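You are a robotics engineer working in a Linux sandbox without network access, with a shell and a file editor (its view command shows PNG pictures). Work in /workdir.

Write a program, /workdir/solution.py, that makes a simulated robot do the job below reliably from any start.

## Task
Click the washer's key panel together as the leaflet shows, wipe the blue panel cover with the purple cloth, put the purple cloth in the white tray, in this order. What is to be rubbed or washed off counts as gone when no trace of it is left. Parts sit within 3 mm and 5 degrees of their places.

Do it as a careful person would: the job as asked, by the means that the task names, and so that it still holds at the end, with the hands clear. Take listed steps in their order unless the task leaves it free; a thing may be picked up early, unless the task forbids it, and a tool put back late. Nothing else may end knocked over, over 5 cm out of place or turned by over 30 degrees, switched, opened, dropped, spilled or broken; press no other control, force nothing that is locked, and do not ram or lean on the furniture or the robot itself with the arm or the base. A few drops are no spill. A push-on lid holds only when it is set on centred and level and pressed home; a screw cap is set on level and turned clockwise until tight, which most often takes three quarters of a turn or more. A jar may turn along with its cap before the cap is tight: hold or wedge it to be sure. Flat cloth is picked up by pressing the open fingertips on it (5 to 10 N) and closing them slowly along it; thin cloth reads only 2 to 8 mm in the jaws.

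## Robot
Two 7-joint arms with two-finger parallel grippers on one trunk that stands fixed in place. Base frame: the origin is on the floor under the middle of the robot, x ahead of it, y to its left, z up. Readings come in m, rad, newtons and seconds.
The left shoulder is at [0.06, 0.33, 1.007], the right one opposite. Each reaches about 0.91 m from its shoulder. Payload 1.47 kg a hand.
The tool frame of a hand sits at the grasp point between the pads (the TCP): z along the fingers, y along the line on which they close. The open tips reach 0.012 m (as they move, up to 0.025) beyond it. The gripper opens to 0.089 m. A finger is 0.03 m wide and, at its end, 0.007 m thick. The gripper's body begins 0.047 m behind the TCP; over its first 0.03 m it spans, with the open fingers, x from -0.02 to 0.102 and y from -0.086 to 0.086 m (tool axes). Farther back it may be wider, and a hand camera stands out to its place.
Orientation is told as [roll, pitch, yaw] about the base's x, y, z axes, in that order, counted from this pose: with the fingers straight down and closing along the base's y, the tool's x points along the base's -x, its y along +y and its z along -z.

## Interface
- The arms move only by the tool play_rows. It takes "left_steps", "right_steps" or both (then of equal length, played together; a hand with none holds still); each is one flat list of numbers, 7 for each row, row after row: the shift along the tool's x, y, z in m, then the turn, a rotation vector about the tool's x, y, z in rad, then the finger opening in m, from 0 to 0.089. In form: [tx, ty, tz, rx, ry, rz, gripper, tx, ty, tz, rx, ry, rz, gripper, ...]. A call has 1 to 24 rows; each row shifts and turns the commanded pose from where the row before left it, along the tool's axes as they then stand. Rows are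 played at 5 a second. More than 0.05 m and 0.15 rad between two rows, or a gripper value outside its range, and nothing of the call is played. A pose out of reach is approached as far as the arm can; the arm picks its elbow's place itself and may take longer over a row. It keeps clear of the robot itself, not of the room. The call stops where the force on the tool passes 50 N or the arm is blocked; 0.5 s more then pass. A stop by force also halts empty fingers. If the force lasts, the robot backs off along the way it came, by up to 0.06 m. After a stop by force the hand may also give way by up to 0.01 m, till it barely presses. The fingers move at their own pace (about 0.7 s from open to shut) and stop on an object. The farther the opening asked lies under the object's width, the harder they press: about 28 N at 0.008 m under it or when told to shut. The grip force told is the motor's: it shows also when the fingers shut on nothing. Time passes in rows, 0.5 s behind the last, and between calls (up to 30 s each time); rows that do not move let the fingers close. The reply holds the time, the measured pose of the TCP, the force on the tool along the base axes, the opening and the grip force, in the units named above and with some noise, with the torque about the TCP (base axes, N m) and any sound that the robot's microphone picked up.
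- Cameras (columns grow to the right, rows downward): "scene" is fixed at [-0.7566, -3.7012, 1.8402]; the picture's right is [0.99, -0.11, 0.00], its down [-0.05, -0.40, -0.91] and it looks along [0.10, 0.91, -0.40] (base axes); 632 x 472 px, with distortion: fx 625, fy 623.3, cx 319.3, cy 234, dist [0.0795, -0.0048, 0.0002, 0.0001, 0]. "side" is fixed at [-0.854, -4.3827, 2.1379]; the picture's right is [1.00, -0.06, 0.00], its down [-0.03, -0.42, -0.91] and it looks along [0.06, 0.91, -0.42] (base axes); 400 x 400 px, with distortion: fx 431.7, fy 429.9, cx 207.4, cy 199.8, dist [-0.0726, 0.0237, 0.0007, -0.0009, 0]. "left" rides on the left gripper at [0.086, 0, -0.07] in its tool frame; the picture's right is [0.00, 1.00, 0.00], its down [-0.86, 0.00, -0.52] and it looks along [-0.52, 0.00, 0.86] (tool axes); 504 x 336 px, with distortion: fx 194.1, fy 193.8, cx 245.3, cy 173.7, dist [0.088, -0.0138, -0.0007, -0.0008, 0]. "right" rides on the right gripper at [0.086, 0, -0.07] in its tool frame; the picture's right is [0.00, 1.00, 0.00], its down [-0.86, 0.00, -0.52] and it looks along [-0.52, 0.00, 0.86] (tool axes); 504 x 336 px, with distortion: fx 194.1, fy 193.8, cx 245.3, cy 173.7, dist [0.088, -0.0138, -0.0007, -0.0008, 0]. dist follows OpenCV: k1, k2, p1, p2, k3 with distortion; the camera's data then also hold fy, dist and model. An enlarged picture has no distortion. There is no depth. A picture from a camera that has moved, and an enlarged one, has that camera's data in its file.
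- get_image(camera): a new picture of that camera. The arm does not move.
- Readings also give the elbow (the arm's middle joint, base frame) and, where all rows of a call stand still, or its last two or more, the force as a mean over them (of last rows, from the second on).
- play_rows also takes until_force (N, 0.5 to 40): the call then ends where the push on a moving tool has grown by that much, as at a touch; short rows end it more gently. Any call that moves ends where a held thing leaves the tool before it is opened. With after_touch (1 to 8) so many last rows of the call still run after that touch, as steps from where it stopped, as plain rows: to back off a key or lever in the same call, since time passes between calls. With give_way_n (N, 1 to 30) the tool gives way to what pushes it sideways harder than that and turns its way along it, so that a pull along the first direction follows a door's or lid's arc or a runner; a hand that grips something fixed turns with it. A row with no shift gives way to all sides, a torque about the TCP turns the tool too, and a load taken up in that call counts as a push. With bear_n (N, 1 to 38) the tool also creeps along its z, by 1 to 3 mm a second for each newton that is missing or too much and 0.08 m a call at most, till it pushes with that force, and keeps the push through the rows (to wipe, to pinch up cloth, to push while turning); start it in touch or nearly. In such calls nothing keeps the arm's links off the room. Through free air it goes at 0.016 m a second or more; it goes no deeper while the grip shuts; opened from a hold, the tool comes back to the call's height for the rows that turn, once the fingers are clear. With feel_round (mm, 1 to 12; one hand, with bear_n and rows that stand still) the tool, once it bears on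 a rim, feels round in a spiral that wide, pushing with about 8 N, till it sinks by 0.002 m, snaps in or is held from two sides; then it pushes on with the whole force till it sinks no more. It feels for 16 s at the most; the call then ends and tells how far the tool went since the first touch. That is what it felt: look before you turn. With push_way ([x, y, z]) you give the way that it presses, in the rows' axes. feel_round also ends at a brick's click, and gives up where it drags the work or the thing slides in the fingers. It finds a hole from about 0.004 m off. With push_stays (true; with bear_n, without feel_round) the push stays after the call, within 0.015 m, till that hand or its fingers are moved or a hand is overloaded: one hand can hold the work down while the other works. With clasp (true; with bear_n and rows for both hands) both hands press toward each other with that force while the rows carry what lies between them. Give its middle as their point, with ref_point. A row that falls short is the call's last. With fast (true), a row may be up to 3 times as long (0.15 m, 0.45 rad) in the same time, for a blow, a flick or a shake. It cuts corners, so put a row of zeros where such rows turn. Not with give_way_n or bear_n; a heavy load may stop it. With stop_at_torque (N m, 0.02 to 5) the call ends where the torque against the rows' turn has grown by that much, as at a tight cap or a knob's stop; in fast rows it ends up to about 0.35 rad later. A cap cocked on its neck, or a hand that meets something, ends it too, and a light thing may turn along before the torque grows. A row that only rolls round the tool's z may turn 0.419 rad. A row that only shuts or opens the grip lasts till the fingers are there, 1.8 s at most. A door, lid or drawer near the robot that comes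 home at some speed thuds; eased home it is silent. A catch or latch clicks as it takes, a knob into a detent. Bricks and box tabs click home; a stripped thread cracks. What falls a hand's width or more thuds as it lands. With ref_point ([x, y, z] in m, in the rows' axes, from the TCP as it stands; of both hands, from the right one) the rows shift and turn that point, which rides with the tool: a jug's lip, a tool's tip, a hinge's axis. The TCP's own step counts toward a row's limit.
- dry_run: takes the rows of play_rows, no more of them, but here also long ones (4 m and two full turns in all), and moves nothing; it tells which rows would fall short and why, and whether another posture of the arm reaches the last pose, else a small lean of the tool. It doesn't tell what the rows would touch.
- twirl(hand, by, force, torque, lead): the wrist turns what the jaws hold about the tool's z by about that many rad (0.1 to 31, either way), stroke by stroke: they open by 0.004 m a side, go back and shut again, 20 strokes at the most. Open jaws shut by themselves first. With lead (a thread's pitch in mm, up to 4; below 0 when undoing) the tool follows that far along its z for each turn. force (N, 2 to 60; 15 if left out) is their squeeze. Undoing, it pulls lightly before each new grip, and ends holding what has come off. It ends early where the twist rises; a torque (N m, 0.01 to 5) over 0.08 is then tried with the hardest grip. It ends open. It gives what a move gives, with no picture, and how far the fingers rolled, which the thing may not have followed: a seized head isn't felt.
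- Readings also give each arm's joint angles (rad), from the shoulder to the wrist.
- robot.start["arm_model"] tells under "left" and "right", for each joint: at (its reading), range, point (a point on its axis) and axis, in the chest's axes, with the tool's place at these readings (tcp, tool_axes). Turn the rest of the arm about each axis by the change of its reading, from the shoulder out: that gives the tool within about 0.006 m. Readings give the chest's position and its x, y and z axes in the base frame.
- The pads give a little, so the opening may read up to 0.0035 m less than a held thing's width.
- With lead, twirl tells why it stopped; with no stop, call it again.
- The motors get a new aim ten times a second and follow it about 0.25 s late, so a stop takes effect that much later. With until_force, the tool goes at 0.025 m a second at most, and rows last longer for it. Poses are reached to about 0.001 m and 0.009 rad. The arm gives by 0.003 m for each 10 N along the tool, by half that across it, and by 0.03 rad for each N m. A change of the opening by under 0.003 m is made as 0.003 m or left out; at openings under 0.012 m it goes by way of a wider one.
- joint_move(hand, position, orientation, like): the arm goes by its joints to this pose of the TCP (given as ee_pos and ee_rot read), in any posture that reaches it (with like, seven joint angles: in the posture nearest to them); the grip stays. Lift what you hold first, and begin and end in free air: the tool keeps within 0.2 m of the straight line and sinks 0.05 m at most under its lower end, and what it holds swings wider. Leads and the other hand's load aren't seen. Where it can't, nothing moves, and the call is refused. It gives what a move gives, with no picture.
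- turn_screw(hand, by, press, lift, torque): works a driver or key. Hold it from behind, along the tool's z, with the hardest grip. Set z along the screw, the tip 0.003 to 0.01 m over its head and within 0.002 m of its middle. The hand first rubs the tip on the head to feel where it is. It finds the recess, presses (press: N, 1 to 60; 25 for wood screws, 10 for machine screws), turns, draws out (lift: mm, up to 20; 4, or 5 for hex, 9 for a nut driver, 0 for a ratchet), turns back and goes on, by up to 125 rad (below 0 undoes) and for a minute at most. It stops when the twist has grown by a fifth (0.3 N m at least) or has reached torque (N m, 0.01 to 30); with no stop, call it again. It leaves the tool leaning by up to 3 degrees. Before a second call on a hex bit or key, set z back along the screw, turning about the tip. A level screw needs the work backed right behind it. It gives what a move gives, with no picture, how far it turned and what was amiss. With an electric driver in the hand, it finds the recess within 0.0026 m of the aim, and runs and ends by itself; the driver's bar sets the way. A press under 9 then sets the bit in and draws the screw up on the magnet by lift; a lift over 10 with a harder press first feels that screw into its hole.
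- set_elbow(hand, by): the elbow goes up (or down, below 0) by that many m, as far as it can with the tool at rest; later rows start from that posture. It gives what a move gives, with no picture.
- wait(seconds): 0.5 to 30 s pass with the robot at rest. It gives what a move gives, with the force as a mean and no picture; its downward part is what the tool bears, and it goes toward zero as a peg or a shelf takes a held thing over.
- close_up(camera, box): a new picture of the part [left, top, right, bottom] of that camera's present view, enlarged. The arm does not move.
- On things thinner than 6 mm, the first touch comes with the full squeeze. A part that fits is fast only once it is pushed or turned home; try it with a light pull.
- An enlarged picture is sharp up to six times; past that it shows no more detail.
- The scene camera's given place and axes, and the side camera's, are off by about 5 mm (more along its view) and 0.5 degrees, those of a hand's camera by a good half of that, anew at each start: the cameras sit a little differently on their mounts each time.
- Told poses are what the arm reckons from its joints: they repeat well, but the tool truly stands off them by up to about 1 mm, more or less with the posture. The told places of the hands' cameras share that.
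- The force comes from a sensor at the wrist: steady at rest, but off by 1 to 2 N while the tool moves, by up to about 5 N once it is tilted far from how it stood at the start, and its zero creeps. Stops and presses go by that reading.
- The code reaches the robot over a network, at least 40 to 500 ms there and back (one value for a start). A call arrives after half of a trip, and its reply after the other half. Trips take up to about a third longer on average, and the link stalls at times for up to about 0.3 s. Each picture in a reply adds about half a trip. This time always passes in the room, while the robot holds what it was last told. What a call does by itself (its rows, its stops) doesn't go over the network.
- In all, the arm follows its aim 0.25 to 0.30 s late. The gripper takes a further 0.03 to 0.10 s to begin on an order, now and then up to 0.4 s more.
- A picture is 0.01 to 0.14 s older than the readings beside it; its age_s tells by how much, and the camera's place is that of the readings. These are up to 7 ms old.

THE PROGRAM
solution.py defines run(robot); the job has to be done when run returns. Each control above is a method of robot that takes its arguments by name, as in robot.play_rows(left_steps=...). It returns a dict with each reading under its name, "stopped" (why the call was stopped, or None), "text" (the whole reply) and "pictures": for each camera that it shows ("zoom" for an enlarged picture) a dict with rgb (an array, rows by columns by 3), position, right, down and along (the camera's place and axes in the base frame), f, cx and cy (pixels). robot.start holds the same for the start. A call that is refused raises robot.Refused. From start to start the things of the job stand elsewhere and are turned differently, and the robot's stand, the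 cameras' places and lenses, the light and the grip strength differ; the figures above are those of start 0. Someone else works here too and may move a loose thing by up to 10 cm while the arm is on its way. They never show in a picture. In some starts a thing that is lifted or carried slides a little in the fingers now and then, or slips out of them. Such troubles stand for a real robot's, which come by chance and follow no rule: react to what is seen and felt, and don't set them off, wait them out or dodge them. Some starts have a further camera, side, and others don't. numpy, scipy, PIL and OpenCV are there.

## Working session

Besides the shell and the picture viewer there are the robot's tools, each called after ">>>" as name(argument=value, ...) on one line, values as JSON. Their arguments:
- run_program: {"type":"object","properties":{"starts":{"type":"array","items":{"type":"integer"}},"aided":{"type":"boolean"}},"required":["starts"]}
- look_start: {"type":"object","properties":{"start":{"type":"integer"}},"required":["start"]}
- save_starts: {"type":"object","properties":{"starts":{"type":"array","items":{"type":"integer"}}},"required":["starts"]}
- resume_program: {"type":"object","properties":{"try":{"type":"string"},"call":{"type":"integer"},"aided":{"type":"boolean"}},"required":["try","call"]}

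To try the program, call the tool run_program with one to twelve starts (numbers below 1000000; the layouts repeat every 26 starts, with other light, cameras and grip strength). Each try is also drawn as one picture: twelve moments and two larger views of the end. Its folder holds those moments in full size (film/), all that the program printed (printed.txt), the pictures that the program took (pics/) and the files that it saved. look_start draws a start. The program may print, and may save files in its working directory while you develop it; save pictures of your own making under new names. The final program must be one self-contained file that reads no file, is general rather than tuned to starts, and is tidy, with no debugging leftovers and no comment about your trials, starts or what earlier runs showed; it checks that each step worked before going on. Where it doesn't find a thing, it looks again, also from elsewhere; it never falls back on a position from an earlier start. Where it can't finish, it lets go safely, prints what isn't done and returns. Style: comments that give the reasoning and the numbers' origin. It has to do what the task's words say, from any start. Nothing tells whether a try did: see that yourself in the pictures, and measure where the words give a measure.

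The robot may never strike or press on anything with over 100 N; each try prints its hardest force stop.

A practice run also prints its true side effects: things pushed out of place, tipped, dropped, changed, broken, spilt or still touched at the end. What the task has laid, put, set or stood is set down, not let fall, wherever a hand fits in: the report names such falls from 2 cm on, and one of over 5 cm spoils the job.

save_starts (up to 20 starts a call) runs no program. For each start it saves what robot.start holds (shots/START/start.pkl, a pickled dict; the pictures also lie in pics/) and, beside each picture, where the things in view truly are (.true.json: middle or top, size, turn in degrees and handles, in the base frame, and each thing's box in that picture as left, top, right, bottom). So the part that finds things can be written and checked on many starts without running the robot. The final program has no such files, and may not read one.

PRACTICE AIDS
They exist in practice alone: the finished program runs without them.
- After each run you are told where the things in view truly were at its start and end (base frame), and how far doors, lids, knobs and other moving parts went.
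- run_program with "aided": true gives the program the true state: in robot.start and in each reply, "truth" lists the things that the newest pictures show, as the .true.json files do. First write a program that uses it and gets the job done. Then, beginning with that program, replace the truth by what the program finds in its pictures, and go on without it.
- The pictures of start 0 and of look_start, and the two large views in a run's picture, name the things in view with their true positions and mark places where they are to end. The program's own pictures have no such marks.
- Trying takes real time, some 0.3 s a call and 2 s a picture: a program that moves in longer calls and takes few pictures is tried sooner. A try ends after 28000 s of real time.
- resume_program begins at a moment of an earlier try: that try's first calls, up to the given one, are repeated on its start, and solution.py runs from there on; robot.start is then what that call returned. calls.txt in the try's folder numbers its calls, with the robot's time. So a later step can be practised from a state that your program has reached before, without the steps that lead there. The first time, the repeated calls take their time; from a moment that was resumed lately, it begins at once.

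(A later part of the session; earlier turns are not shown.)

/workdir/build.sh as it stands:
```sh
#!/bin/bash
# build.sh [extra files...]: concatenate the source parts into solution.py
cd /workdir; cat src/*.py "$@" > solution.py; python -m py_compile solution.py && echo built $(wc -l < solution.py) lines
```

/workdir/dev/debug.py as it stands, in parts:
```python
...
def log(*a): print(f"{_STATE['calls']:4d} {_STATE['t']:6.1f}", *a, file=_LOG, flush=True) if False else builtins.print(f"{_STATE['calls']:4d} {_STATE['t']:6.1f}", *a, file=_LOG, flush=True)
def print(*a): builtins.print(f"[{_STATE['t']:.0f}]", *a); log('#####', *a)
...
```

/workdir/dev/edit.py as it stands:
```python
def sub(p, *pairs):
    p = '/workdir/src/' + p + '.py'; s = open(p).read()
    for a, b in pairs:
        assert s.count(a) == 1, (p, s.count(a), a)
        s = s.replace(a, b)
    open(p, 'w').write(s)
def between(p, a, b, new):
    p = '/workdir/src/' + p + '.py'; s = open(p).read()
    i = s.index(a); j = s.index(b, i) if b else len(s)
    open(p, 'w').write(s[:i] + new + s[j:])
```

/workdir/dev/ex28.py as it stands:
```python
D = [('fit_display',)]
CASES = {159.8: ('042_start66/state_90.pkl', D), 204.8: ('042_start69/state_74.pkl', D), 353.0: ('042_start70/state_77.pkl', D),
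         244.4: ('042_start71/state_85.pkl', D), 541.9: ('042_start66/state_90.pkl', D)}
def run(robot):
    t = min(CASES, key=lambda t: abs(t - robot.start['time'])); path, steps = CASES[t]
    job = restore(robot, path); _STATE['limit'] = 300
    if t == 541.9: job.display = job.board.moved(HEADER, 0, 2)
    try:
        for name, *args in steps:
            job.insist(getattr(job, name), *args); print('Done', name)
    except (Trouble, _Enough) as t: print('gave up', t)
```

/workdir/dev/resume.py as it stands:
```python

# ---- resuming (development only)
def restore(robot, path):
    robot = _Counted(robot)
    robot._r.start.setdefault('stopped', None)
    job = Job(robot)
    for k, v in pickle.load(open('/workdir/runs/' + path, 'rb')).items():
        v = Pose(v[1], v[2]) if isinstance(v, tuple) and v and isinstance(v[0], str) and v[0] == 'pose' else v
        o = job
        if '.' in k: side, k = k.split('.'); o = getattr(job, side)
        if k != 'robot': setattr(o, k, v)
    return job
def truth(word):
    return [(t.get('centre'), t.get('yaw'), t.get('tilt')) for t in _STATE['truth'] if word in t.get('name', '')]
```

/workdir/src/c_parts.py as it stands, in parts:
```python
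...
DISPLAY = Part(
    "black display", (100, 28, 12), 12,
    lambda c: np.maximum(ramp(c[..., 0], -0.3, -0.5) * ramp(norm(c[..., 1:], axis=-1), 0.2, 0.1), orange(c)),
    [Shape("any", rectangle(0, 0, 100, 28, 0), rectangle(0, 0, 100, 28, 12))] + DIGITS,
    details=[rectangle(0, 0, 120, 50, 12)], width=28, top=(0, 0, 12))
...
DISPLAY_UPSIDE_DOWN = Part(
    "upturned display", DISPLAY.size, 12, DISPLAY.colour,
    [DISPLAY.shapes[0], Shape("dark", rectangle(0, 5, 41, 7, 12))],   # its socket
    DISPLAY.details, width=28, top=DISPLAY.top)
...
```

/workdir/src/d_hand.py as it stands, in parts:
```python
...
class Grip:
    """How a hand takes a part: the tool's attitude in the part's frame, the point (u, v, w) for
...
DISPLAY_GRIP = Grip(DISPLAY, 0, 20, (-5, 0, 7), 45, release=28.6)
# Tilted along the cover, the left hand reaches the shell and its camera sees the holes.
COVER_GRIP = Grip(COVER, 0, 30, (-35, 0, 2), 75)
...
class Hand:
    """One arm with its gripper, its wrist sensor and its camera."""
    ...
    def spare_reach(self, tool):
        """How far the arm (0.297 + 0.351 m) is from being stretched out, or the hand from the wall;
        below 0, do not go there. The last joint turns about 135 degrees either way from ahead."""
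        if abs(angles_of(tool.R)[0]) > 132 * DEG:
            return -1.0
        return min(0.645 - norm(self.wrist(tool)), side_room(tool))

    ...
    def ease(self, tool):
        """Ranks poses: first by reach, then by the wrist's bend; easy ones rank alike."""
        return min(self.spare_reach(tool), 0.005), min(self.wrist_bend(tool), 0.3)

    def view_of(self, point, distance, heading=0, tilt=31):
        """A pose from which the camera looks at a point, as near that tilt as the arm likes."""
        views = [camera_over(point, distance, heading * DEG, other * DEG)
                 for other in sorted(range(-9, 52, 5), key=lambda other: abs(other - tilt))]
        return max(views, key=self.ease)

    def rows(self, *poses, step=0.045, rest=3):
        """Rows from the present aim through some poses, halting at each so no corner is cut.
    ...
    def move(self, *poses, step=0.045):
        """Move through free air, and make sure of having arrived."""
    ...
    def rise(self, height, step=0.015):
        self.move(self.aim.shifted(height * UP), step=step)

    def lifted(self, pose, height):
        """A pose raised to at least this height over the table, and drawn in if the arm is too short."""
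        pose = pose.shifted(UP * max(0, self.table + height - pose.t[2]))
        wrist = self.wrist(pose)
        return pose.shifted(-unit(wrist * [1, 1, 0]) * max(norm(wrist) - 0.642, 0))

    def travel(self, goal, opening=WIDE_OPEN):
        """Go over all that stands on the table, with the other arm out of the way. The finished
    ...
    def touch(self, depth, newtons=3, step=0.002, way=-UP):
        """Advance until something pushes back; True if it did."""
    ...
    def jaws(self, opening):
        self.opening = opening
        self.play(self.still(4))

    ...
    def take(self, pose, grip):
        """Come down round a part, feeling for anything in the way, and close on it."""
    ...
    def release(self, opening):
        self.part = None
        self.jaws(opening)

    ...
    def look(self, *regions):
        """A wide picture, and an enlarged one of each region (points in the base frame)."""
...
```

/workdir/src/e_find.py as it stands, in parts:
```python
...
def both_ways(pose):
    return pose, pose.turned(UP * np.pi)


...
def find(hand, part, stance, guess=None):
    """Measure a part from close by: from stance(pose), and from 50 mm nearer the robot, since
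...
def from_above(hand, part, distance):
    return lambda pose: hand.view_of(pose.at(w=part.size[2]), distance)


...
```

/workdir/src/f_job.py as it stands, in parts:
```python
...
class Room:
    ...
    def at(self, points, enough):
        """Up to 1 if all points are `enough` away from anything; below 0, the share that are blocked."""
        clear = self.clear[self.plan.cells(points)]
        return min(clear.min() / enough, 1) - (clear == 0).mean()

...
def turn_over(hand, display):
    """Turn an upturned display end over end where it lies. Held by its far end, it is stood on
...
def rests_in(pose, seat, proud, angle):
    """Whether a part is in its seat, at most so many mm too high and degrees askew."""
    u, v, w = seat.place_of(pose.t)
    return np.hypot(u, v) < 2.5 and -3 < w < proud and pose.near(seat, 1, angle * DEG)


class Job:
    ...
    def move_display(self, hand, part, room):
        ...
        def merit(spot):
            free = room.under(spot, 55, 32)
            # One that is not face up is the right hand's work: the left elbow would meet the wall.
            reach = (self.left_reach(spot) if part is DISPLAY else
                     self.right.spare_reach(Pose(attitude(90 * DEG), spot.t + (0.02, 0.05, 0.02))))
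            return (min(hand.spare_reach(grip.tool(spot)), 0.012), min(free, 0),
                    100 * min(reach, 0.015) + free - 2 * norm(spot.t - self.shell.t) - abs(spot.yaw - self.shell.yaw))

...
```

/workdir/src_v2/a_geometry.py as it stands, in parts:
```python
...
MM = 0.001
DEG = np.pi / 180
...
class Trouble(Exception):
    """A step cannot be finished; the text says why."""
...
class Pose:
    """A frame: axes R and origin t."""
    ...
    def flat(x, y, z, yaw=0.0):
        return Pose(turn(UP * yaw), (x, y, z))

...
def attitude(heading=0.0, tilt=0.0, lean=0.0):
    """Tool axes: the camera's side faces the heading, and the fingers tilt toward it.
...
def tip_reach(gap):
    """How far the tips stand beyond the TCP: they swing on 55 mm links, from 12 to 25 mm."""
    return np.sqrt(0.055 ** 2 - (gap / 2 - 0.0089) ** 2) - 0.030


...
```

```bash
cd /workdir && cat > dev/e46.py <<'EOF'
from edit import *
between('f_job', 'def turn_over(', 'def rests_in(', '''def turn_over(hand, display):
    """Turn an upturned display end over end where it lies. Held by its far end, it is stood on
    the other one by tilting the hand, a little past upright; then, lightly held, it swivels as
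    the hand sinks back."""
    lane = max(both_ways(display), key=lambda way: hand.ease(Pose(way.R @ attitude(0, 30 * DEG), way.t)))

    def tool(u, w, tilt):   # by the point about which it swivels, 6 mm from the fingertips
        R = lane.R @ attitude(0, tilt * DEG)
        return Pose(R, lane.at(u, 0, w) - R[:, 2] * (tip_reach(DISPLAY.width) - 0.006))

    grip = Grip(DISPLAY, 0, -15, (25, 0, 0.5), 45)
    hand.travel(hand.lifted(grip.tool(lane), 0.09), grip.opening)
    hand.take(lane, grip)
    hand.move(tool(40, 103, -15), tool(35, 103, 84), step=0.02)
    if not hand.touch(0.025, 2):
        raise Trouble("the display's end does not meet the table")
    hand.jaws(DISPLAY.width - 2 * MM)   # about 7 N
    # Its end is 90 mm from the grip; 5 mm less keep it pressed on the table.
    hand.play(hand.rows(*(tool(49 - 85 * np.sin(a * DEG), 85 * np.cos(a * DEG) + a / 12, min(84, 135 - a))
                          for a in range(10, 91, 10)), step=0.008, rest=0))
    hand.release(grip.opening)
    hand.rise(0.02)


''')
EOF
cd dev && python e46.py && cd .. && cat > dev/ex29.py <<'EOF'
def run(robot):
    job = restore(robot, '042_start70/state_77.pkl'); _STATE['limit'] = 120
    hand = job.right; job.left.parked = False
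    rows0 = Hand.rows
    play0 = Hand.play
    def play(self, rows, **k):
        if sys._getframe(1).f_code.co_name == 'turn_over' and len(rows) > 8:
            for i in range(0, len(rows), 3):
                r = play0(self, rows[i:i + 3], **k)
                rep = job.robot.get_image(camera='scene')
                log('TRUTH', self.reply['right_grasp_force'], [t for t in rep.get('truth', []) if 'display' in t.get('name', '')])
            return r
        return play0(self, rows, **k)
    Hand.play = play
    try:
        d = find(hand, DISPLAY_UPSIDE_DOWN, from_above(hand, DISPLAY, 0.17), Pose.flat(0.64, -0.02, 0.74, np.pi / 2))
        turn_over(hand, d)
        hand.travel(hand.view_of(d.t, 0.2)); hand.look()
        log('TRUTH', [t for t in _STATE['truth'] if 'display' in t.get('name', '')])
    except (Trouble, _Enough) as t: print('gave up', t)
EOF
./build.sh dev/debug.py dev/resume.py dev/ex29.py
```

```text
built 1935 lines
```

>>> resume_program(try="runs/045_start70", call=276, aided=true)

```text
start 70: the program ran to its end; ended at 592 s after 24 calls; force stops 0; side effects: panel display is still touched; picture: runs/046_start70/film.png
truly, at the start (base frame, m): green circuit board middle [0.639, 0.088, 0.747], turned -87.0 degrees; black display block middle [0.749, -0.275, 0.746], turned -60.0 degrees; blue panel cover middle [0.556, 0.07, 0.747], turned -88.0 degrees; silver key cap middle [0.532, -0.217, 0.75], turned 163.0 degrees; silver key cap middle [0.627, -0.162, 0.75], turned 168.0 degrees; silver key cap middle [0.553, -0.325, 0.75], turned 176.0 degrees; silver key cap middle [0.534, -0.156, 0.75], turned -154.0 degrees; red key cap middle [0.644, -0.205, 0.75], turned -164.0 degrees; green key cap middle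 [0.679, -0.292, 0.75], turned 149.0 degrees; purple cloth middle [0.62, 0.382, 0.743], its own corners [[0.53, 0.426, 0.742], [0.531, 0.425, 0.745], [0.71, 0.421, 0.745], [0.709, 0.424, 0.742]], 56% lying open; panel tray top [0.86, 0.385, 0.744], turned -90.0 degrees
truly, at the end (base frame, m): green circuit board middle [0.76, 0.05, 0.767], turned -90.0 degrees; black display block middle [0.639, 0.021, 0.808], turned -90.0 degrees; blue panel cover middle [0.556, 0.07, 0.747], turned -88.0 degrees; silver key cap middle [0.532, -0.217, 0.75], turned 163.0 degrees; silver key cap middle [0.614, -0.162, 0.75], turned 172.0 degrees; silver key cap middle [0.534, -0.156, 0.75], turned -154.0 degrees; red key cap middle [0.614, -0.205, 0.75], turned -170.0 degrees; purple cloth middle [0.62, 0.382, 0.743], its own corners [[0.53, 0.426, 0.742], [0.531, 0.425, 0.745], [0.71, 0.421, 0.745], [0.709, 0.424, 0.742]], 56% lying open; panel tray top [0.86, 0.385, 0.744], turned -90.0 degrees; beige panel shell middle [0.76, 0.05, 0.764], turned -90.0 degrees; leaflet middle [0.983, -0.043, 0.873], turned -95.0 degrees; white tray middle [0.86, 0.385, 0.755], turned -90.0 degrees
[592] gave up the display's end does not meet the table
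```

```bash
cd /workdir && cut -c1-230 runs/046_start70/log.txt | tail -22
```

```text
   8  561.8    fit other refine<search [639.6 -20.5 741.6] [  0.4  -0.1 -90.4] moved [ 0.5 -2.4  0.4] [ 0.4 -0.1 -2.1] share 0.93 lost 0 n 430
   8  561.8    fit other refine<search [639.6 -20.5 741.6] [  0.2  -0.  -90.4] moved [0.  0.  0.4] [ 0.2 -0.   0. ] share 0.93 lost 0 n 430
   8  561.8    fit other refine<search [729.2 100.2 751.1] [ 4.   0.6 89.6] moved [-3.6  6.9  9.9] [ 4.   0.6 -2.1] share 0.55 lost 1 n 164
   8  561.8    fit other refine<search [729.3 100.8 751.9] [ 0.1  0.  89.9] moved [0.5 0.7 0.8] [0.1 0.  0.3] share 0.49 lost 1 n 147
   8  561.8    fit other refine<search [728.1  96.1 757.7] [ 23.4  -0.2 -90.2] moved [ 7.7 -8.2 16.5] [23.4 -0.2 -1.8] share 0.63 lost 1 n 184
   9  564.8 R travel<find n=4 p=[602.9 -20.  831.5] a=[ 0.3 31.2 -0.1] d=[ 0.2 -0.1  0.3] gap=89.0 F=[0.  0.3 0.2] q=[ 0.5  0.5  0.1  1.9 -0.9  0.4  1.4] e=-0.25
  10  566.9 R travel<find n=7 p=[552.4 -20.6 819.4] a=[-0.1 30.8 -0.1] d=[ 0.1 -0.1  0.1] gap=89.0 F=[-0.1  0.4  0.5] q=[ 0.5  0.4  0.1  2.1 -1.   0.4  1.5] e=-0.25
  12  566.9 PIC 3 right find<run [(332, 504)]
  13  568.8 R travel<find n=4 p=[552.2 -20.  831. ] a=[-0.1 30.8 -0.1] d=[-0.1  0.6 -0.2] gap=89.0 F=[0.2 0.4 0.4] q=[ 0.5  0.4  0.1  2.1 -1.   0.4  1.5] e=-0.25
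  14  570.8 R travel<find n=7 p=[602.  -21.  819.6] a=[-0.1 31.2 -0. ] d=[-0.3 -0.5  0.3] gap=89.0 F=[0.1 0.7 0.5] q=[ 0.5  0.5  0.1  1.9 -1.   0.4  1.4] e=-0.24
  16  570.8 PIC 4 right find<run [(332, 504)]
  16  570.8    fit other refine<find [639.6 -20.7 741.1] [ -0.1   0.  -90.4] moved [ 0.2 -0.  -0.5] [-0.1  0.   0. ] share 0.95 lost 0 n 435
  16  570.8    fit other refine<find [639.6 -20.7 741.1] [ -0.    0.  -90.4] moved [-0.  -0.  -0.1] [-0.  0. -0.] share 0.95 lost 0 n 436
  17  572.9 R travel<turn_over n=4 p=[602.1 -20.4 831.6] a=[-0.1 31.2 -0. ] d=[-0.   0.4  0.4] gap=89.0 F=[-0.1  0.7  0.4] q=[ 0.5  0.5  0.1  2.  -0.9  0.4  1.4] e=-0.24
  18  577.6 R travel<turn_over n=20 p=[640.1  -3.7 831.2] a=[ 89.6 -15.    0.1] d=[ 0.4  0.1 -0. ] gap=44.5 F=[-0.1  0.   0. ] q=[ 0.4  1.1  0.5  0.9 -0.7  1.5 -0.8] e=-0.21
  19  579.1 R take<turn_over n=4 p=[640.   -3.4 793.7] a=[ 89.6 -15.    0.1] d=[0.3 0.4 0.3] gap=44.8 F=[0.  0.2 0.1] q=[ 0.3  1.1  0.5  0.9 -0.7  1.4 -0.7] e=-0.21
  20  581.0 R touch<take n=6 p=[639.7  -3.7 769. ] a=[ 89.6 -15.    0.1] d=[-0.1 -0.1 -0.6] gap=44.5 F=[0.  0.1 0.4] q=[ 0.3  1.1  0.5  0.9 -0.7  1.4 -0.7] e=-0.21
  21  582.1 R take<turn_over n=2 p=[639.7  -3.7 769.3] a=[ 89.6 -15.    0.1] d=[-0.1 -0.1 -0.3] gap=44.5 F=[0.  0.1 0.5] q=[ 0.3  1.1  0.5  0.9 -0.7  1.4 -0.7] e=-0.21
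  22  584.0 R jaws<take n=4 p=[639.7  -3.8 769.3] a=[ 89.6 -15.    0.1] d=[-0.1 -0.2 -0.3] gap=28.2 F=[0.1 0.1 0.5] q=[ 0.3  1.1  0.5  0.9 -0.7  1.4 -0.7] e=-0.21
  23  589.1 R turn_over<run n=22 p=[639.8  -4.2 845.9] a=[90.2 84.2 -0.5] d=[ 0.1  0.2 -0.2] gap=28.2 F=[-0.2  0.7  0.8] q=[-0.7  1.8  1.4  1.7 -0.2  0.6 -1.7] e=-0.48
  24  592.4 R touch<turn_over n=13 p=[639.4  -3.8 820.2] a=[90.3 84.2 -0.5] d=[-0.3  0.5 -0.8] gap=28.2 F=[0.1 0.7 0.6] q=[-0.7  1.8  1.4  1.6 -0.2  0.6 -1.7] e=-0.48
  24  592.4 ##### gave up the display's end does not meet the table
```

```bash
cd /workdir && cat > dev/e47.py <<'EOF'
from edit import *
sub('f_job', ("Grip(DISPLAY, 0, -15, (25, 0, 0.5), 45)", "Grip(DISPLAY, 0, -15, (51, 0, 0.5), 45)"))
EOF
cd dev && python e47.py && cd .. && ./build.sh dev/debug.py dev/resume.py dev/ex29.py
```

```text
built 1935 lines
```

>>> resume_program(try="runs/045_start70", call=276, aided=true)

```text
start 70: the program ran to its end; ended at 617 s after 44 calls; force stops 0; side effects: none; picture: runs/047_start70/film.png
truly, at the start (base frame, m): green circuit board middle [0.639, 0.088, 0.747], turned -87.0 degrees; black display block middle [0.749, -0.275, 0.746], turned -60.0 degrees; blue panel cover middle [0.556, 0.07, 0.747], turned -88.0 degrees; silver key cap middle [0.532, -0.217, 0.75], turned 163.0 degrees; silver key cap middle [0.627, -0.162, 0.75], turned 168.0 degrees; silver key cap middle [0.553, -0.325, 0.75], turned 176.0 degrees; silver key cap middle [0.534, -0.156, 0.75], turned -154.0 degrees; red key cap middle [0.644, -0.205, 0.75], turned -164.0 degrees; green key cap middle [0.679, -0.292, 0.75], turned 149.0 degrees; purple cloth middle [0.62, 0.382, 0.743], its own corners [[0.53, 0.426, 0.742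], [0.531, 0.425, 0.745], [0.71, 0.421, 0.745], [0.709, 0.424, 0.742]], 56% lying open; panel tray top [0.86, 0.385, 0.744], turned -90.0 degrees
truly, at the end (base frame, m): green circuit board middle [0.76, 0.05, 0.767], turned -90.0 degrees; black display block middle [0.639, -0.008, 0.746], turned -91.0 degrees; blue panel cover middle [0.556, 0.07, 0.747], turned -88.0 degrees; silver key cap middle [0.532, -0.217, 0.75], turned 163.0 degrees; silver key cap middle [0.613, -0.163, 0.75], turned 172.0 degrees; silver key cap middle [0.553, -0.326, 0.75], turned 175.0 degrees; silver key cap middle [0.534, -0.156, 0.75], turned -154.0 degrees; red key cap middle [0.614, -0.205, 0.75], turned -170.0 degrees; green key cap middle [0.679, -0.292, 0.75], turned 149.0 degrees; purple cloth middle [0.62, 0.382, 0.743], its own corners [[0.53, 0.426, 0.742], [0.531, 0.425, 0.745], [0.71, 0.421, 0.745], [0.709, 0.424, 0.742]], 56% lying open; panel tray top [0.86, 0.385, 0.744], turned -90.0 degrees; beige panel shell middle [0.76, 0.05, 0.764], turned -90.0 degrees; leaflet middle [0.983, -0.043, 0.873], turned -95.0 degrees; white tray middle [0.86, 0.385, 0.755], turned -90.0 degrees
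```

```bash
cd /workdir && grep -v "fit " runs/047_start70/log.txt | cut -c1-330 | tail -32
```

```text
  12  566.7 PIC 3 right find<run [(332, 504)]
  13  568.6 R travel<find n=4 p=[552.2 -20.6 830.7] a=[-0.3 30.9  0.4] d=[-0.  -0.1 -0.5] gap=89.0 F=[0.2 0.5 0.1] q=[ 0.5  0.4  0.1  2.1 -1.   0.4  1.5] e=-0.25
  14  570.6 R travel<find n=7 p=[602.4 -20.3 819.1] a=[ 0.1 31.  -0.2] d=[ 0.1  0.3 -0. ] gap=89.0 F=[0.1 0.3 0.4] q=[ 0.5  0.5  0.1  1.9 -1.   0.4  1.4] e=-0.24
  16  570.6 PIC 4 right find<run [(332, 504)]
  17  572.8 R travel<turn_over n=4 p=[602.2 -21.  831.3] a=[ 0.1 31.  -0.1] d=[-0.1 -0.5  0.1] gap=89.0 F=[-0.1  0.4  0.4] q=[ 0.5  0.5  0.1  1.9 -0.9  0.4  1.3] e=-0.25
  18  577.9 R travel<turn_over n=22 p=[638.3  22.1 831.4] a=[ 89.5 -15.1  -0.1] d=[-0.7  0.6  0.2] gap=44.8 F=[-0.1 -0.2  0.1] q=[ 0.4  1.2  0.5  0.7 -0.7  1.6 -0.8] e=-0.18
  19  579.3 R take<turn_over n=4 p=[640.4  22.5 793.2] a=[ 89.7 -14.9   0.1] d=[ 0.5  0.3 -0.2] gap=44.8 F=[ 0.   0.  -0.1] q=[ 0.4  1.2  0.5  0.7 -0.7  1.5 -0.8] e=-0.18
  20  581.2 R touch<take n=6 p=[640.   21.8 769.9] a=[ 89.6 -14.9   0.1] d=[-0.1 -0.6  0.6] gap=44.8 F=[-0.2  0.2  0.1] q=[ 0.4  1.2  0.5  0.7 -0.7  1.5 -0.8] e=-0.18
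  21  582.3 R take<turn_over n=2 p=[639.8  22.  769.6] a=[ 89.7 -14.9   0.1] d=[-0.3 -0.4  0.3] gap=44.8 F=[-0.2  0.   0.4] q=[ 0.4  1.2  0.5  0.7 -0.7  1.5 -0.8] e=-0.18
  22  584.2 R jaws<take n=4 p=[639.8  22.  769.7] a=[ 89.7 -14.9   0.1] d=[-0.3 -0.4  0.4] gap=28.2 F=[-0.2  0.2  0.3] q=[ 0.4  1.2  0.5  0.7 -0.7  1.5 -0.8] e=-0.18
  23  589.3 R turn_over<run n=22 p=[639.9  -4.5 845.7] a=[92.  84.1 -2. ] d=[ 0.2 -0.1 -0.4] gap=28.2 F=[-0.1  1.   0.5] q=[-0.7  1.8  1.4  1.7 -0.2  0.6 -1.7] e=-0.48
  24  592.2 R touch<turn_over n=13 p=[639.8  -4.7 828.7] a=[92.  84.1 -2.1] d=[0. 0. 0.] gap=28.2 F=[0.2 0.7 1.7] q=[-0.7  1.8  1.4  1.6 -0.2  0.6 -1.7] e=-0.48 stopped in row 11
  25  593.7 R jaws<turn_over n=4 p=[639.8  -4.7 828.6] a=[92.1 84.1 -2.1] d=[ 0.   0.  -0.1] gap=28.2 F=[0.2 0.6 1.3] q=[-0.7  1.8  1.4  1.6 -0.2  0.6 -1.7] e=-0.48
  26  595.5 R turn_over<run n=3 p=[638.9 -18.8 827. ] a=[88.8 84.4  0.6] d=[-0.7  0.6  2.4] gap=28.2 F=[-0.2  1.3  3.9] q=[-0.8  1.8  1.4  1.7 -0.2  0.6 -1.7] e=-0.49
  27  595.5 TRUTH 7.5 [{'name': 'black display block', 'centre': [0.639, 0.014, 0.79], 'size': [0.1, 0.028, 0.012], 'yaw': -91.0, 'tilt': 76, 'foot_top_z': [0.74, 0.84]}]
  28  597.0 R turn_over<run n=3 p=[639.4 -40.  819.3] a=[89.5 84.5 -0.2] d=[-0.1 -1.1  3.9] gap=28.2 F=[-0.1 -0.9  6.4] q=[-0.8  1.8  1.4  1.7 -0.2  0.7 -1.7] e=-0.50
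  29  597.0 TRUTH 7.4 [{'name': 'black display block', 'centre': [0.639, 0.002, 0.787], 'size': [0.1, 0.028, 0.012], 'yaw': -90.0, 'tilt': 62, 'foot_top_z': [0.74, 0.834]}]
  30  598.5 R turn_over<run n=3 p=[638.9 -55.8 803.3] a=[89.1 84.1  0.4] d=[-0.4 -0.3  1.4] gap=28.2 F=[-0.2  0.3  2.6] q=[-0.8  1.8  1.4  1.6 -0.2  0.7 -1.8] e=-0.50
  31  598.5 TRUTH 7.3 [{'name': 'black display block', 'centre': [0.639, -0.004, 0.779], 'size': [0.1, 0.028, 0.012], 'yaw': -90.0, 'tilt': 44, 'foot_top_z': [0.74, 0.818]}]
  32  600.2 R turn_over<run n=3 p=[638.8 -66.5 788.4] a=[88.5 69.8  0.9] d=[-0.5 -0.5 -0.3] gap=28.2 F=[0.2 1.1 1.2] q=[-0.8  1.6  1.3  1.7 -0.2  0.6 -1.6] e=-0.51 the right forearm leant on something, up to 5 N
  33  600.2 TRUTH 7.6 [{'name': 'black display block', 'centre': [0.639, -0.008, 0.768], 'size': [0.1, 0.028, 0.012], 'yaw': -91.0, 'tilt': 27, 'foot_top_z': [0.74, 0.796]}]
  34  601.8 R turn_over<run n=3 p=[638.3 -71.2 773.6] a=[88.9 54.6  0.5] d=[-0.9 -0.4  0.3] gap=28.2 F=[0.1 0.6 0.9] q=[-0.7  1.4  1.1  1.7 -0.3  0.6 -1.4] e=-0.48
  35  601.8 TRUTH 7.2 [{'name': 'black display block', 'centre': [0.639, -0.011, 0.757], 'size': [0.1, 0.028, 0.012], 'yaw': -91.0, 'tilt': 12, 'foot_top_z': [0.74, 0.773]}]
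  36  603.1 R turn_over<run n=2 p=[638.4 -67.3 768.5] a=[89.5 45.2  0.1] d=[-0.8  2.7  6.6] gap=28.2 F=[-2.1  1.5  9. ] q=[-0.6  1.2  1.1  1.7 -0.3  0.6 -1.3] e=-0.46
  37  603.1 TRUTH 7.8 [{'name': 'black display block', 'centre': [0.639, -0.008, 0.752], 'size': [0.1, 0.028, 0.012], 'yaw': -91.0, 'tilt': 7, 'foot_top_z': [0.74, 0.764]}]
  38  605.4 R jaws<release n=4 p=[638.4 -67.3 768.6] a=[89.5 45.2  0. ] d=[-0.8  2.7  6.7] gap=44.8 F=[0.2 0.6 0.6] q=[-0.6  1.2  1.1  1.7 -0.3  0.6 -1.3] e=-0.46
  39  607.1 R rise<turn_over n=5 p=[638.6 -69.6 781.6] a=[89.5 45.2  0. ] d=[-0.6  0.4 -0.3] gap=44.8 F=[0.3 0.6 0.5] q=[-0.6  1.2  1.1  1.7 -0.3  0.6 -1.3] e=-0.46
  40  609.0 R travel<run n=6 p=[638.9 -69.3 831.1] a=[89.5 45.2  0. ] d=[-0.   0.5 -0.1] gap=44.8 F=[0.  0.5 0.4] q=[-0.7  1.1  1.1  1.7 -0.3  0.6 -1.3] e=-0.46
  41  611.3 R park<travel n=8 p=[639.  -70.1 901.7] a=[89.1 45.1  0.5] d=[ 0.1 -0.6  0.5] gap=44.8 F=[0.4 0.5 0.9] q=[-0.7  1.   1.2  1.7 -0.2  0.7 -1.2] e=-0.46
  43  616.9 R travel<run n=12 p=[600.7 -19.6 837. ] a=[-0.1 30.8  0.4] d=[-1.7  1.1  0.2] gap=89.0 F=[0.2 0.3 0.4] q=[ 0.6  0.5 -0.   2.  -0.8  0.3  1.3] e=-0.24
  44  616.9 PIC 5 right run<<module> []
  44  616.9 TRUTH [{'name': 'black display block', 'centre': [0.639, -0.008, 0.746], 'size': [0.1, 0.028, 0.012], 'yaw': -91.0, 'tilt': 0, 'foot_top_z': [0.74, 0.752]}]
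```

```bash
cd /workdir && cat > dev/e48.py <<'EOF'
from edit import *
sub('f_job', ('''    grip = Grip(DISPLAY, 0, -15, (51, 0, 0.5), 45)
    hand.travel(hand.lifted(grip.tool(lane), 0.09), grip.opening)
    hand.take(lane, grip)
''', '''    hand.travel(hand.lifted(TURNING_GRIP.tool(lane), 0.09), TURNING_GRIP.opening)
    hand.take(lane, TURNING_GRIP)
'''),
('''    # Its end is 90 mm from the grip; 5 mm less keep it pressed on the table.
    hand.play(hand.rows(*(tool(49 - 85 * np.sin(a * DEG), 85 * np.cos(a * DEG) + a / 12, min(84, 135 - a))
                          for a in range(10, 91, 10)), step=0.008, rest=0))
    hand.release(grip.opening)
''', '''    # Its end is 90 mm from the grip; 5 mm less keep it pressed on the table. The hand rights
    # itself on the way, which keeps the forearm up.
    hand.play(hand.rows(*(tool(49 - 85 * np.sin(a * DEG), 85 * np.cos(a * DEG) + a / 12, min(84, 112 - a))
                          for a in range(10, 86, 15)), step=0.008, rest=0))
    hand.release(TURNING_GRIP.opening)
'''),
('''                     self.right.spare_reach(Pose(attitude(90 * DEG), spot.t + (0.02, 0.05, 0.02))))
''', '''                     self.right.spare_reach(TURNING_GRIP.tool(Pose.flat(*spot.t, 90 * DEG))))
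'''))
sub('d_hand', ('''# Tilted along the cover, the left hand''', '''# By one end and tilted backward, so that the hand can swing the display through 99 degrees.
TURNING_GRIP = Grip(DISPLAY, 0, -15, (51, 0, 0.5), 45)
# Tilted along the cover, the left hand'''))
EOF
cd dev && python e48.py && cd .. && ./build.sh dev/debug.py dev/resume.py dev/ex28.py
```

```text
built 1928 lines
```

>>> resume_program(try="runs/042_start70", call=220, aided=true)

```text
start 70: the program ran to its end; ended at 891 s after 203 calls; force stops 0; side effects: none; picture: runs/048_start70/film.png
truly, at the start (base frame, m): green circuit board middle [0.639, 0.088, 0.747], turned -87.0 degrees; black display block middle [0.749, -0.275, 0.746], turned -60.0 degrees; blue panel cover middle [0.556, 0.07, 0.747], turned -88.0 degrees; silver key cap middle [0.532, -0.217, 0.75], turned 163.0 degrees; silver key cap middle [0.627, -0.162, 0.75], turned 168.0 degrees; silver key cap middle [0.553, -0.325, 0.75], turned 176.0 degrees; silver key cap middle [0.534, -0.156, 0.75], turned -154.0 degrees; red key cap middle [0.644, -0.205, 0.75], turned -164.0 degrees; green key cap middle [0.679, -0.292, 0.75], turned 149.0 degrees; purple cloth middle [0.62, 0.382, 0.743], its own corners [[0.53, 0.426, 0.742], [0.531, 0.425, 0.745], [0.71, 0.421, 0.745], [0.709, 0.424, 0.742]], 56% lying open; panel tray top [0.86, 0.385, 0.744], turned -90.0 degrees
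truly, at the end (base frame, m): green circuit board middle [0.76, 0.049, 0.767], turned -90.0 degrees; black display block middle [0.76, 0.154, 0.769], turned -90.0 degrees; blue panel cover middle [0.556, 0.07, 0.747], turned -88.0 degrees; silver key cap middle [0.532, -0.217, 0.75], turned 163.0 degrees; silver key cap middle [0.614, -0.162, 0.75], turned 172.0 degrees; silver key cap middle [0.553, -0.325, 0.75], turned 176.0 degrees; silver key cap middle [0.534, -0.156, 0.75], turned -154.0 degrees; red key cap middle [0.614, -0.205, 0.75], turned -170.0 degrees; green key cap middle [0.679, -0.292, 0.75], turned 149.0 degrees; purple cloth middle [0.62, 0.382, 0.743], its own corners [[0.53, 0.426, 0.742], [0.531, 0.425, 0.745], [0.71, 0.421, 0.745], [0.709, 0.424, 0.742]], 56% lying open; panel tray top [0.86, 0.385, 0.744], turned -90.0 degrees; beige panel shell middle [0.76, 0.05, 0.764], turned -90.0 degrees; white tray middle [0.86, 0.385, 0.755], turned -90.0 degrees; leaflet middle [0.983, -0.043, 0.873], turned -95.0 degrees
[408]   the black display is not to be found within the right hand's reach
[468]   the black display is not to be found within the left hand's reach
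[543]   the right arm cannot reach that far
[624]   the black display is not to be found within the right hand's reach
[738]   the black display is not to be found within the left hand's reach
[890] Done fit_display
```

```bash
cd /workdir && grep -E "turn_over|leant|#####" runs/048_start70/log.txt | cut -c1-250 | tail -32
```

```text
  12  408.0 #####   the black display is not to be found within the right hand's reach
  23  468.5 #####   the black display is not to be found within the left hand's reach
  51  533.2 R travel<turn_over n=17 p=[629.9 -84.1 831.2] a=[-90.1 -15.   -0.2] d=[ 0.  -1.2 -0. ] gap=44.8 F=[-0.3  0.4  0. ] q=[0.3 0.6 0.1 1.6 0.3 0.8 1.7] e=-0.27
  52  534.7 R take<turn_over n=4 p=[629.4 -83.5 791.8] a=[-90.1 -15.    0. ] d=[-0.5 -0.6 -0.1] gap=44.8 F=[-0.2  0.4  0. ] q=[0.3 0.7 0.1 1.7 0.3 0.7 1.7] e=-0.26
  54  537.7 R take<turn_over n=2 p=[629.3 -82.9 768. ] a=[-90.1 -15.    0. ] d=[-0.3  0.3  0.1] gap=44.8 F=[-0.1  0.2  0.3] q=[0.3 0.7 0.1 1.7 0.3 0.7 1.7] e=-0.26
  56  543.2 R turn_over<hand_over_display n=22 p=[628.6 -68.1 850.9] a=[-90.2  44.   -0.1] d=[0. 0. 0.] gap=28.5 F=[ 0.  -0.1  0. ] q=[ 0.7  1.3 -0.3  0.4 -0.3  1.9  2.1] e=-0.14 right hand out of reach, approached as far as the arm can: row 15 (row 
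  56  543.2 #####   the right arm cannot reach that far
  79  624.4 #####   the black display is not to be found within the right hand's reach
 110  737.6 #####   the black display is not to be found within the left hand's reach
 133  784.8 R travel<turn_over n=7 p=[640.1 -35.1 831.1] a=[89.8  9.8  0. ] d=[-0.2  0.6 -0.1] gap=45.4 F=[-0.1  0.2  0.1] q=[-0.   0.8  0.6  1.4 -0.4  0.9 -0.9] e=-0.31
 134  786.8 R travel<turn_over n=7 p=[640.4   2.7 831.3] a=[ 89.8 -15.   -0.1] d=[ 0.3 -0.2  0.1] gap=45.4 F=[0.1 0.3 0.2] q=[ 0.4  1.1  0.4  0.8 -0.6  1.5 -0.8] e=-0.20
 135  788.3 R take<turn_over n=4 p=[639.9   3.1 793.8] a=[ 89.8 -15.   -0.1] d=[-0.2  0.2  0.3] gap=45.4 F=[0.2 0.1 0.3] q=[ 0.4  1.1  0.4  0.9 -0.6  1.4 -0.8] e=-0.20
 137  791.3 R take<turn_over n=2 p=[639.9   2.7 769.4] a=[ 89.8 -15.   -0.1] d=[-0.1 -0.3 -0.3] gap=45.4 F=[0.1 0.2 0.1] q=[ 0.4  1.1  0.4  0.9 -0.6  1.4 -0.8] e=-0.20
 139  798.3 R turn_over<hand_over_display n=22 p=[639.8 -23.9 846.3] a=[89.6 84.   0.4] d=[-0.2 -0.2  0.1] gap=28.2 F=[0.5 1.  0.6] q=[-0.7  1.6  1.3  1.7  0.1  0.6 -1.9] e=-0.49
 140  801.3 R touch<turn_over n=13 p=[639.7 -23.7 828.5] a=[89.7 84.1  0.3] d=[0. 0. 0.] gap=28.2 F=[0.6 0.7 1.3] q=[-0.7  1.6  1.3  1.6  0.1  0.6 -1.9] e=-0.49 stopped in row 12
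 141  802.8 R jaws<turn_over n=4 p=[639.6 -23.7 828.5] a=[89.7 84.1  0.3] d=[-0.1  0.   0. ] gap=28.2 F=[0.4 0.8 1.1] q=[-0.7  1.6  1.3  1.6  0.1  0.6 -1.9] e=-0.49
 142  806.6 R turn_over<hand_over_display n=16 p=[640.2 -84.4 772.1] a=[89.9 27.  -0.3] d=[ 0.3 -0.2 -0.3] gap=28.2 F=[0.1 0.3 1. ] q=[-0.3  0.9  0.8  1.7 -0.2  0.6 -1.3] e=-0.38
 144  810.0 R rise<turn_over n=5 p=[640.  -84.2 792.2] a=[89.8 27.  -0.1] d=[ 0.1 -0.  -0.2] gap=44.8 F=[0.4 0.5 0.3] q=[-0.4  0.9  0.8  1.7 -0.2  0.7 -1.3] e=-0.38
 203  890.2 ##### Done fit_display
```

```bash
cd /workdir && cat > dev/e49.py <<'EOF'
from edit import *
sub('f_job', ('''    lane = max(both_ways(display), key=lambda way: hand.ease(Pose(way.R @ attitude(0, 30 * DEG), way.t)))
''', '''    lane = max(both_ways(display), key=lambda way: -hand.outward * way.R[1, 0])   # away from the shoulder
'''))
EOF
cd dev && python e49.py && cd .. && ./build.sh dev/debug.py && cp -r src src_v3
```

```text
built 1903 lines
```

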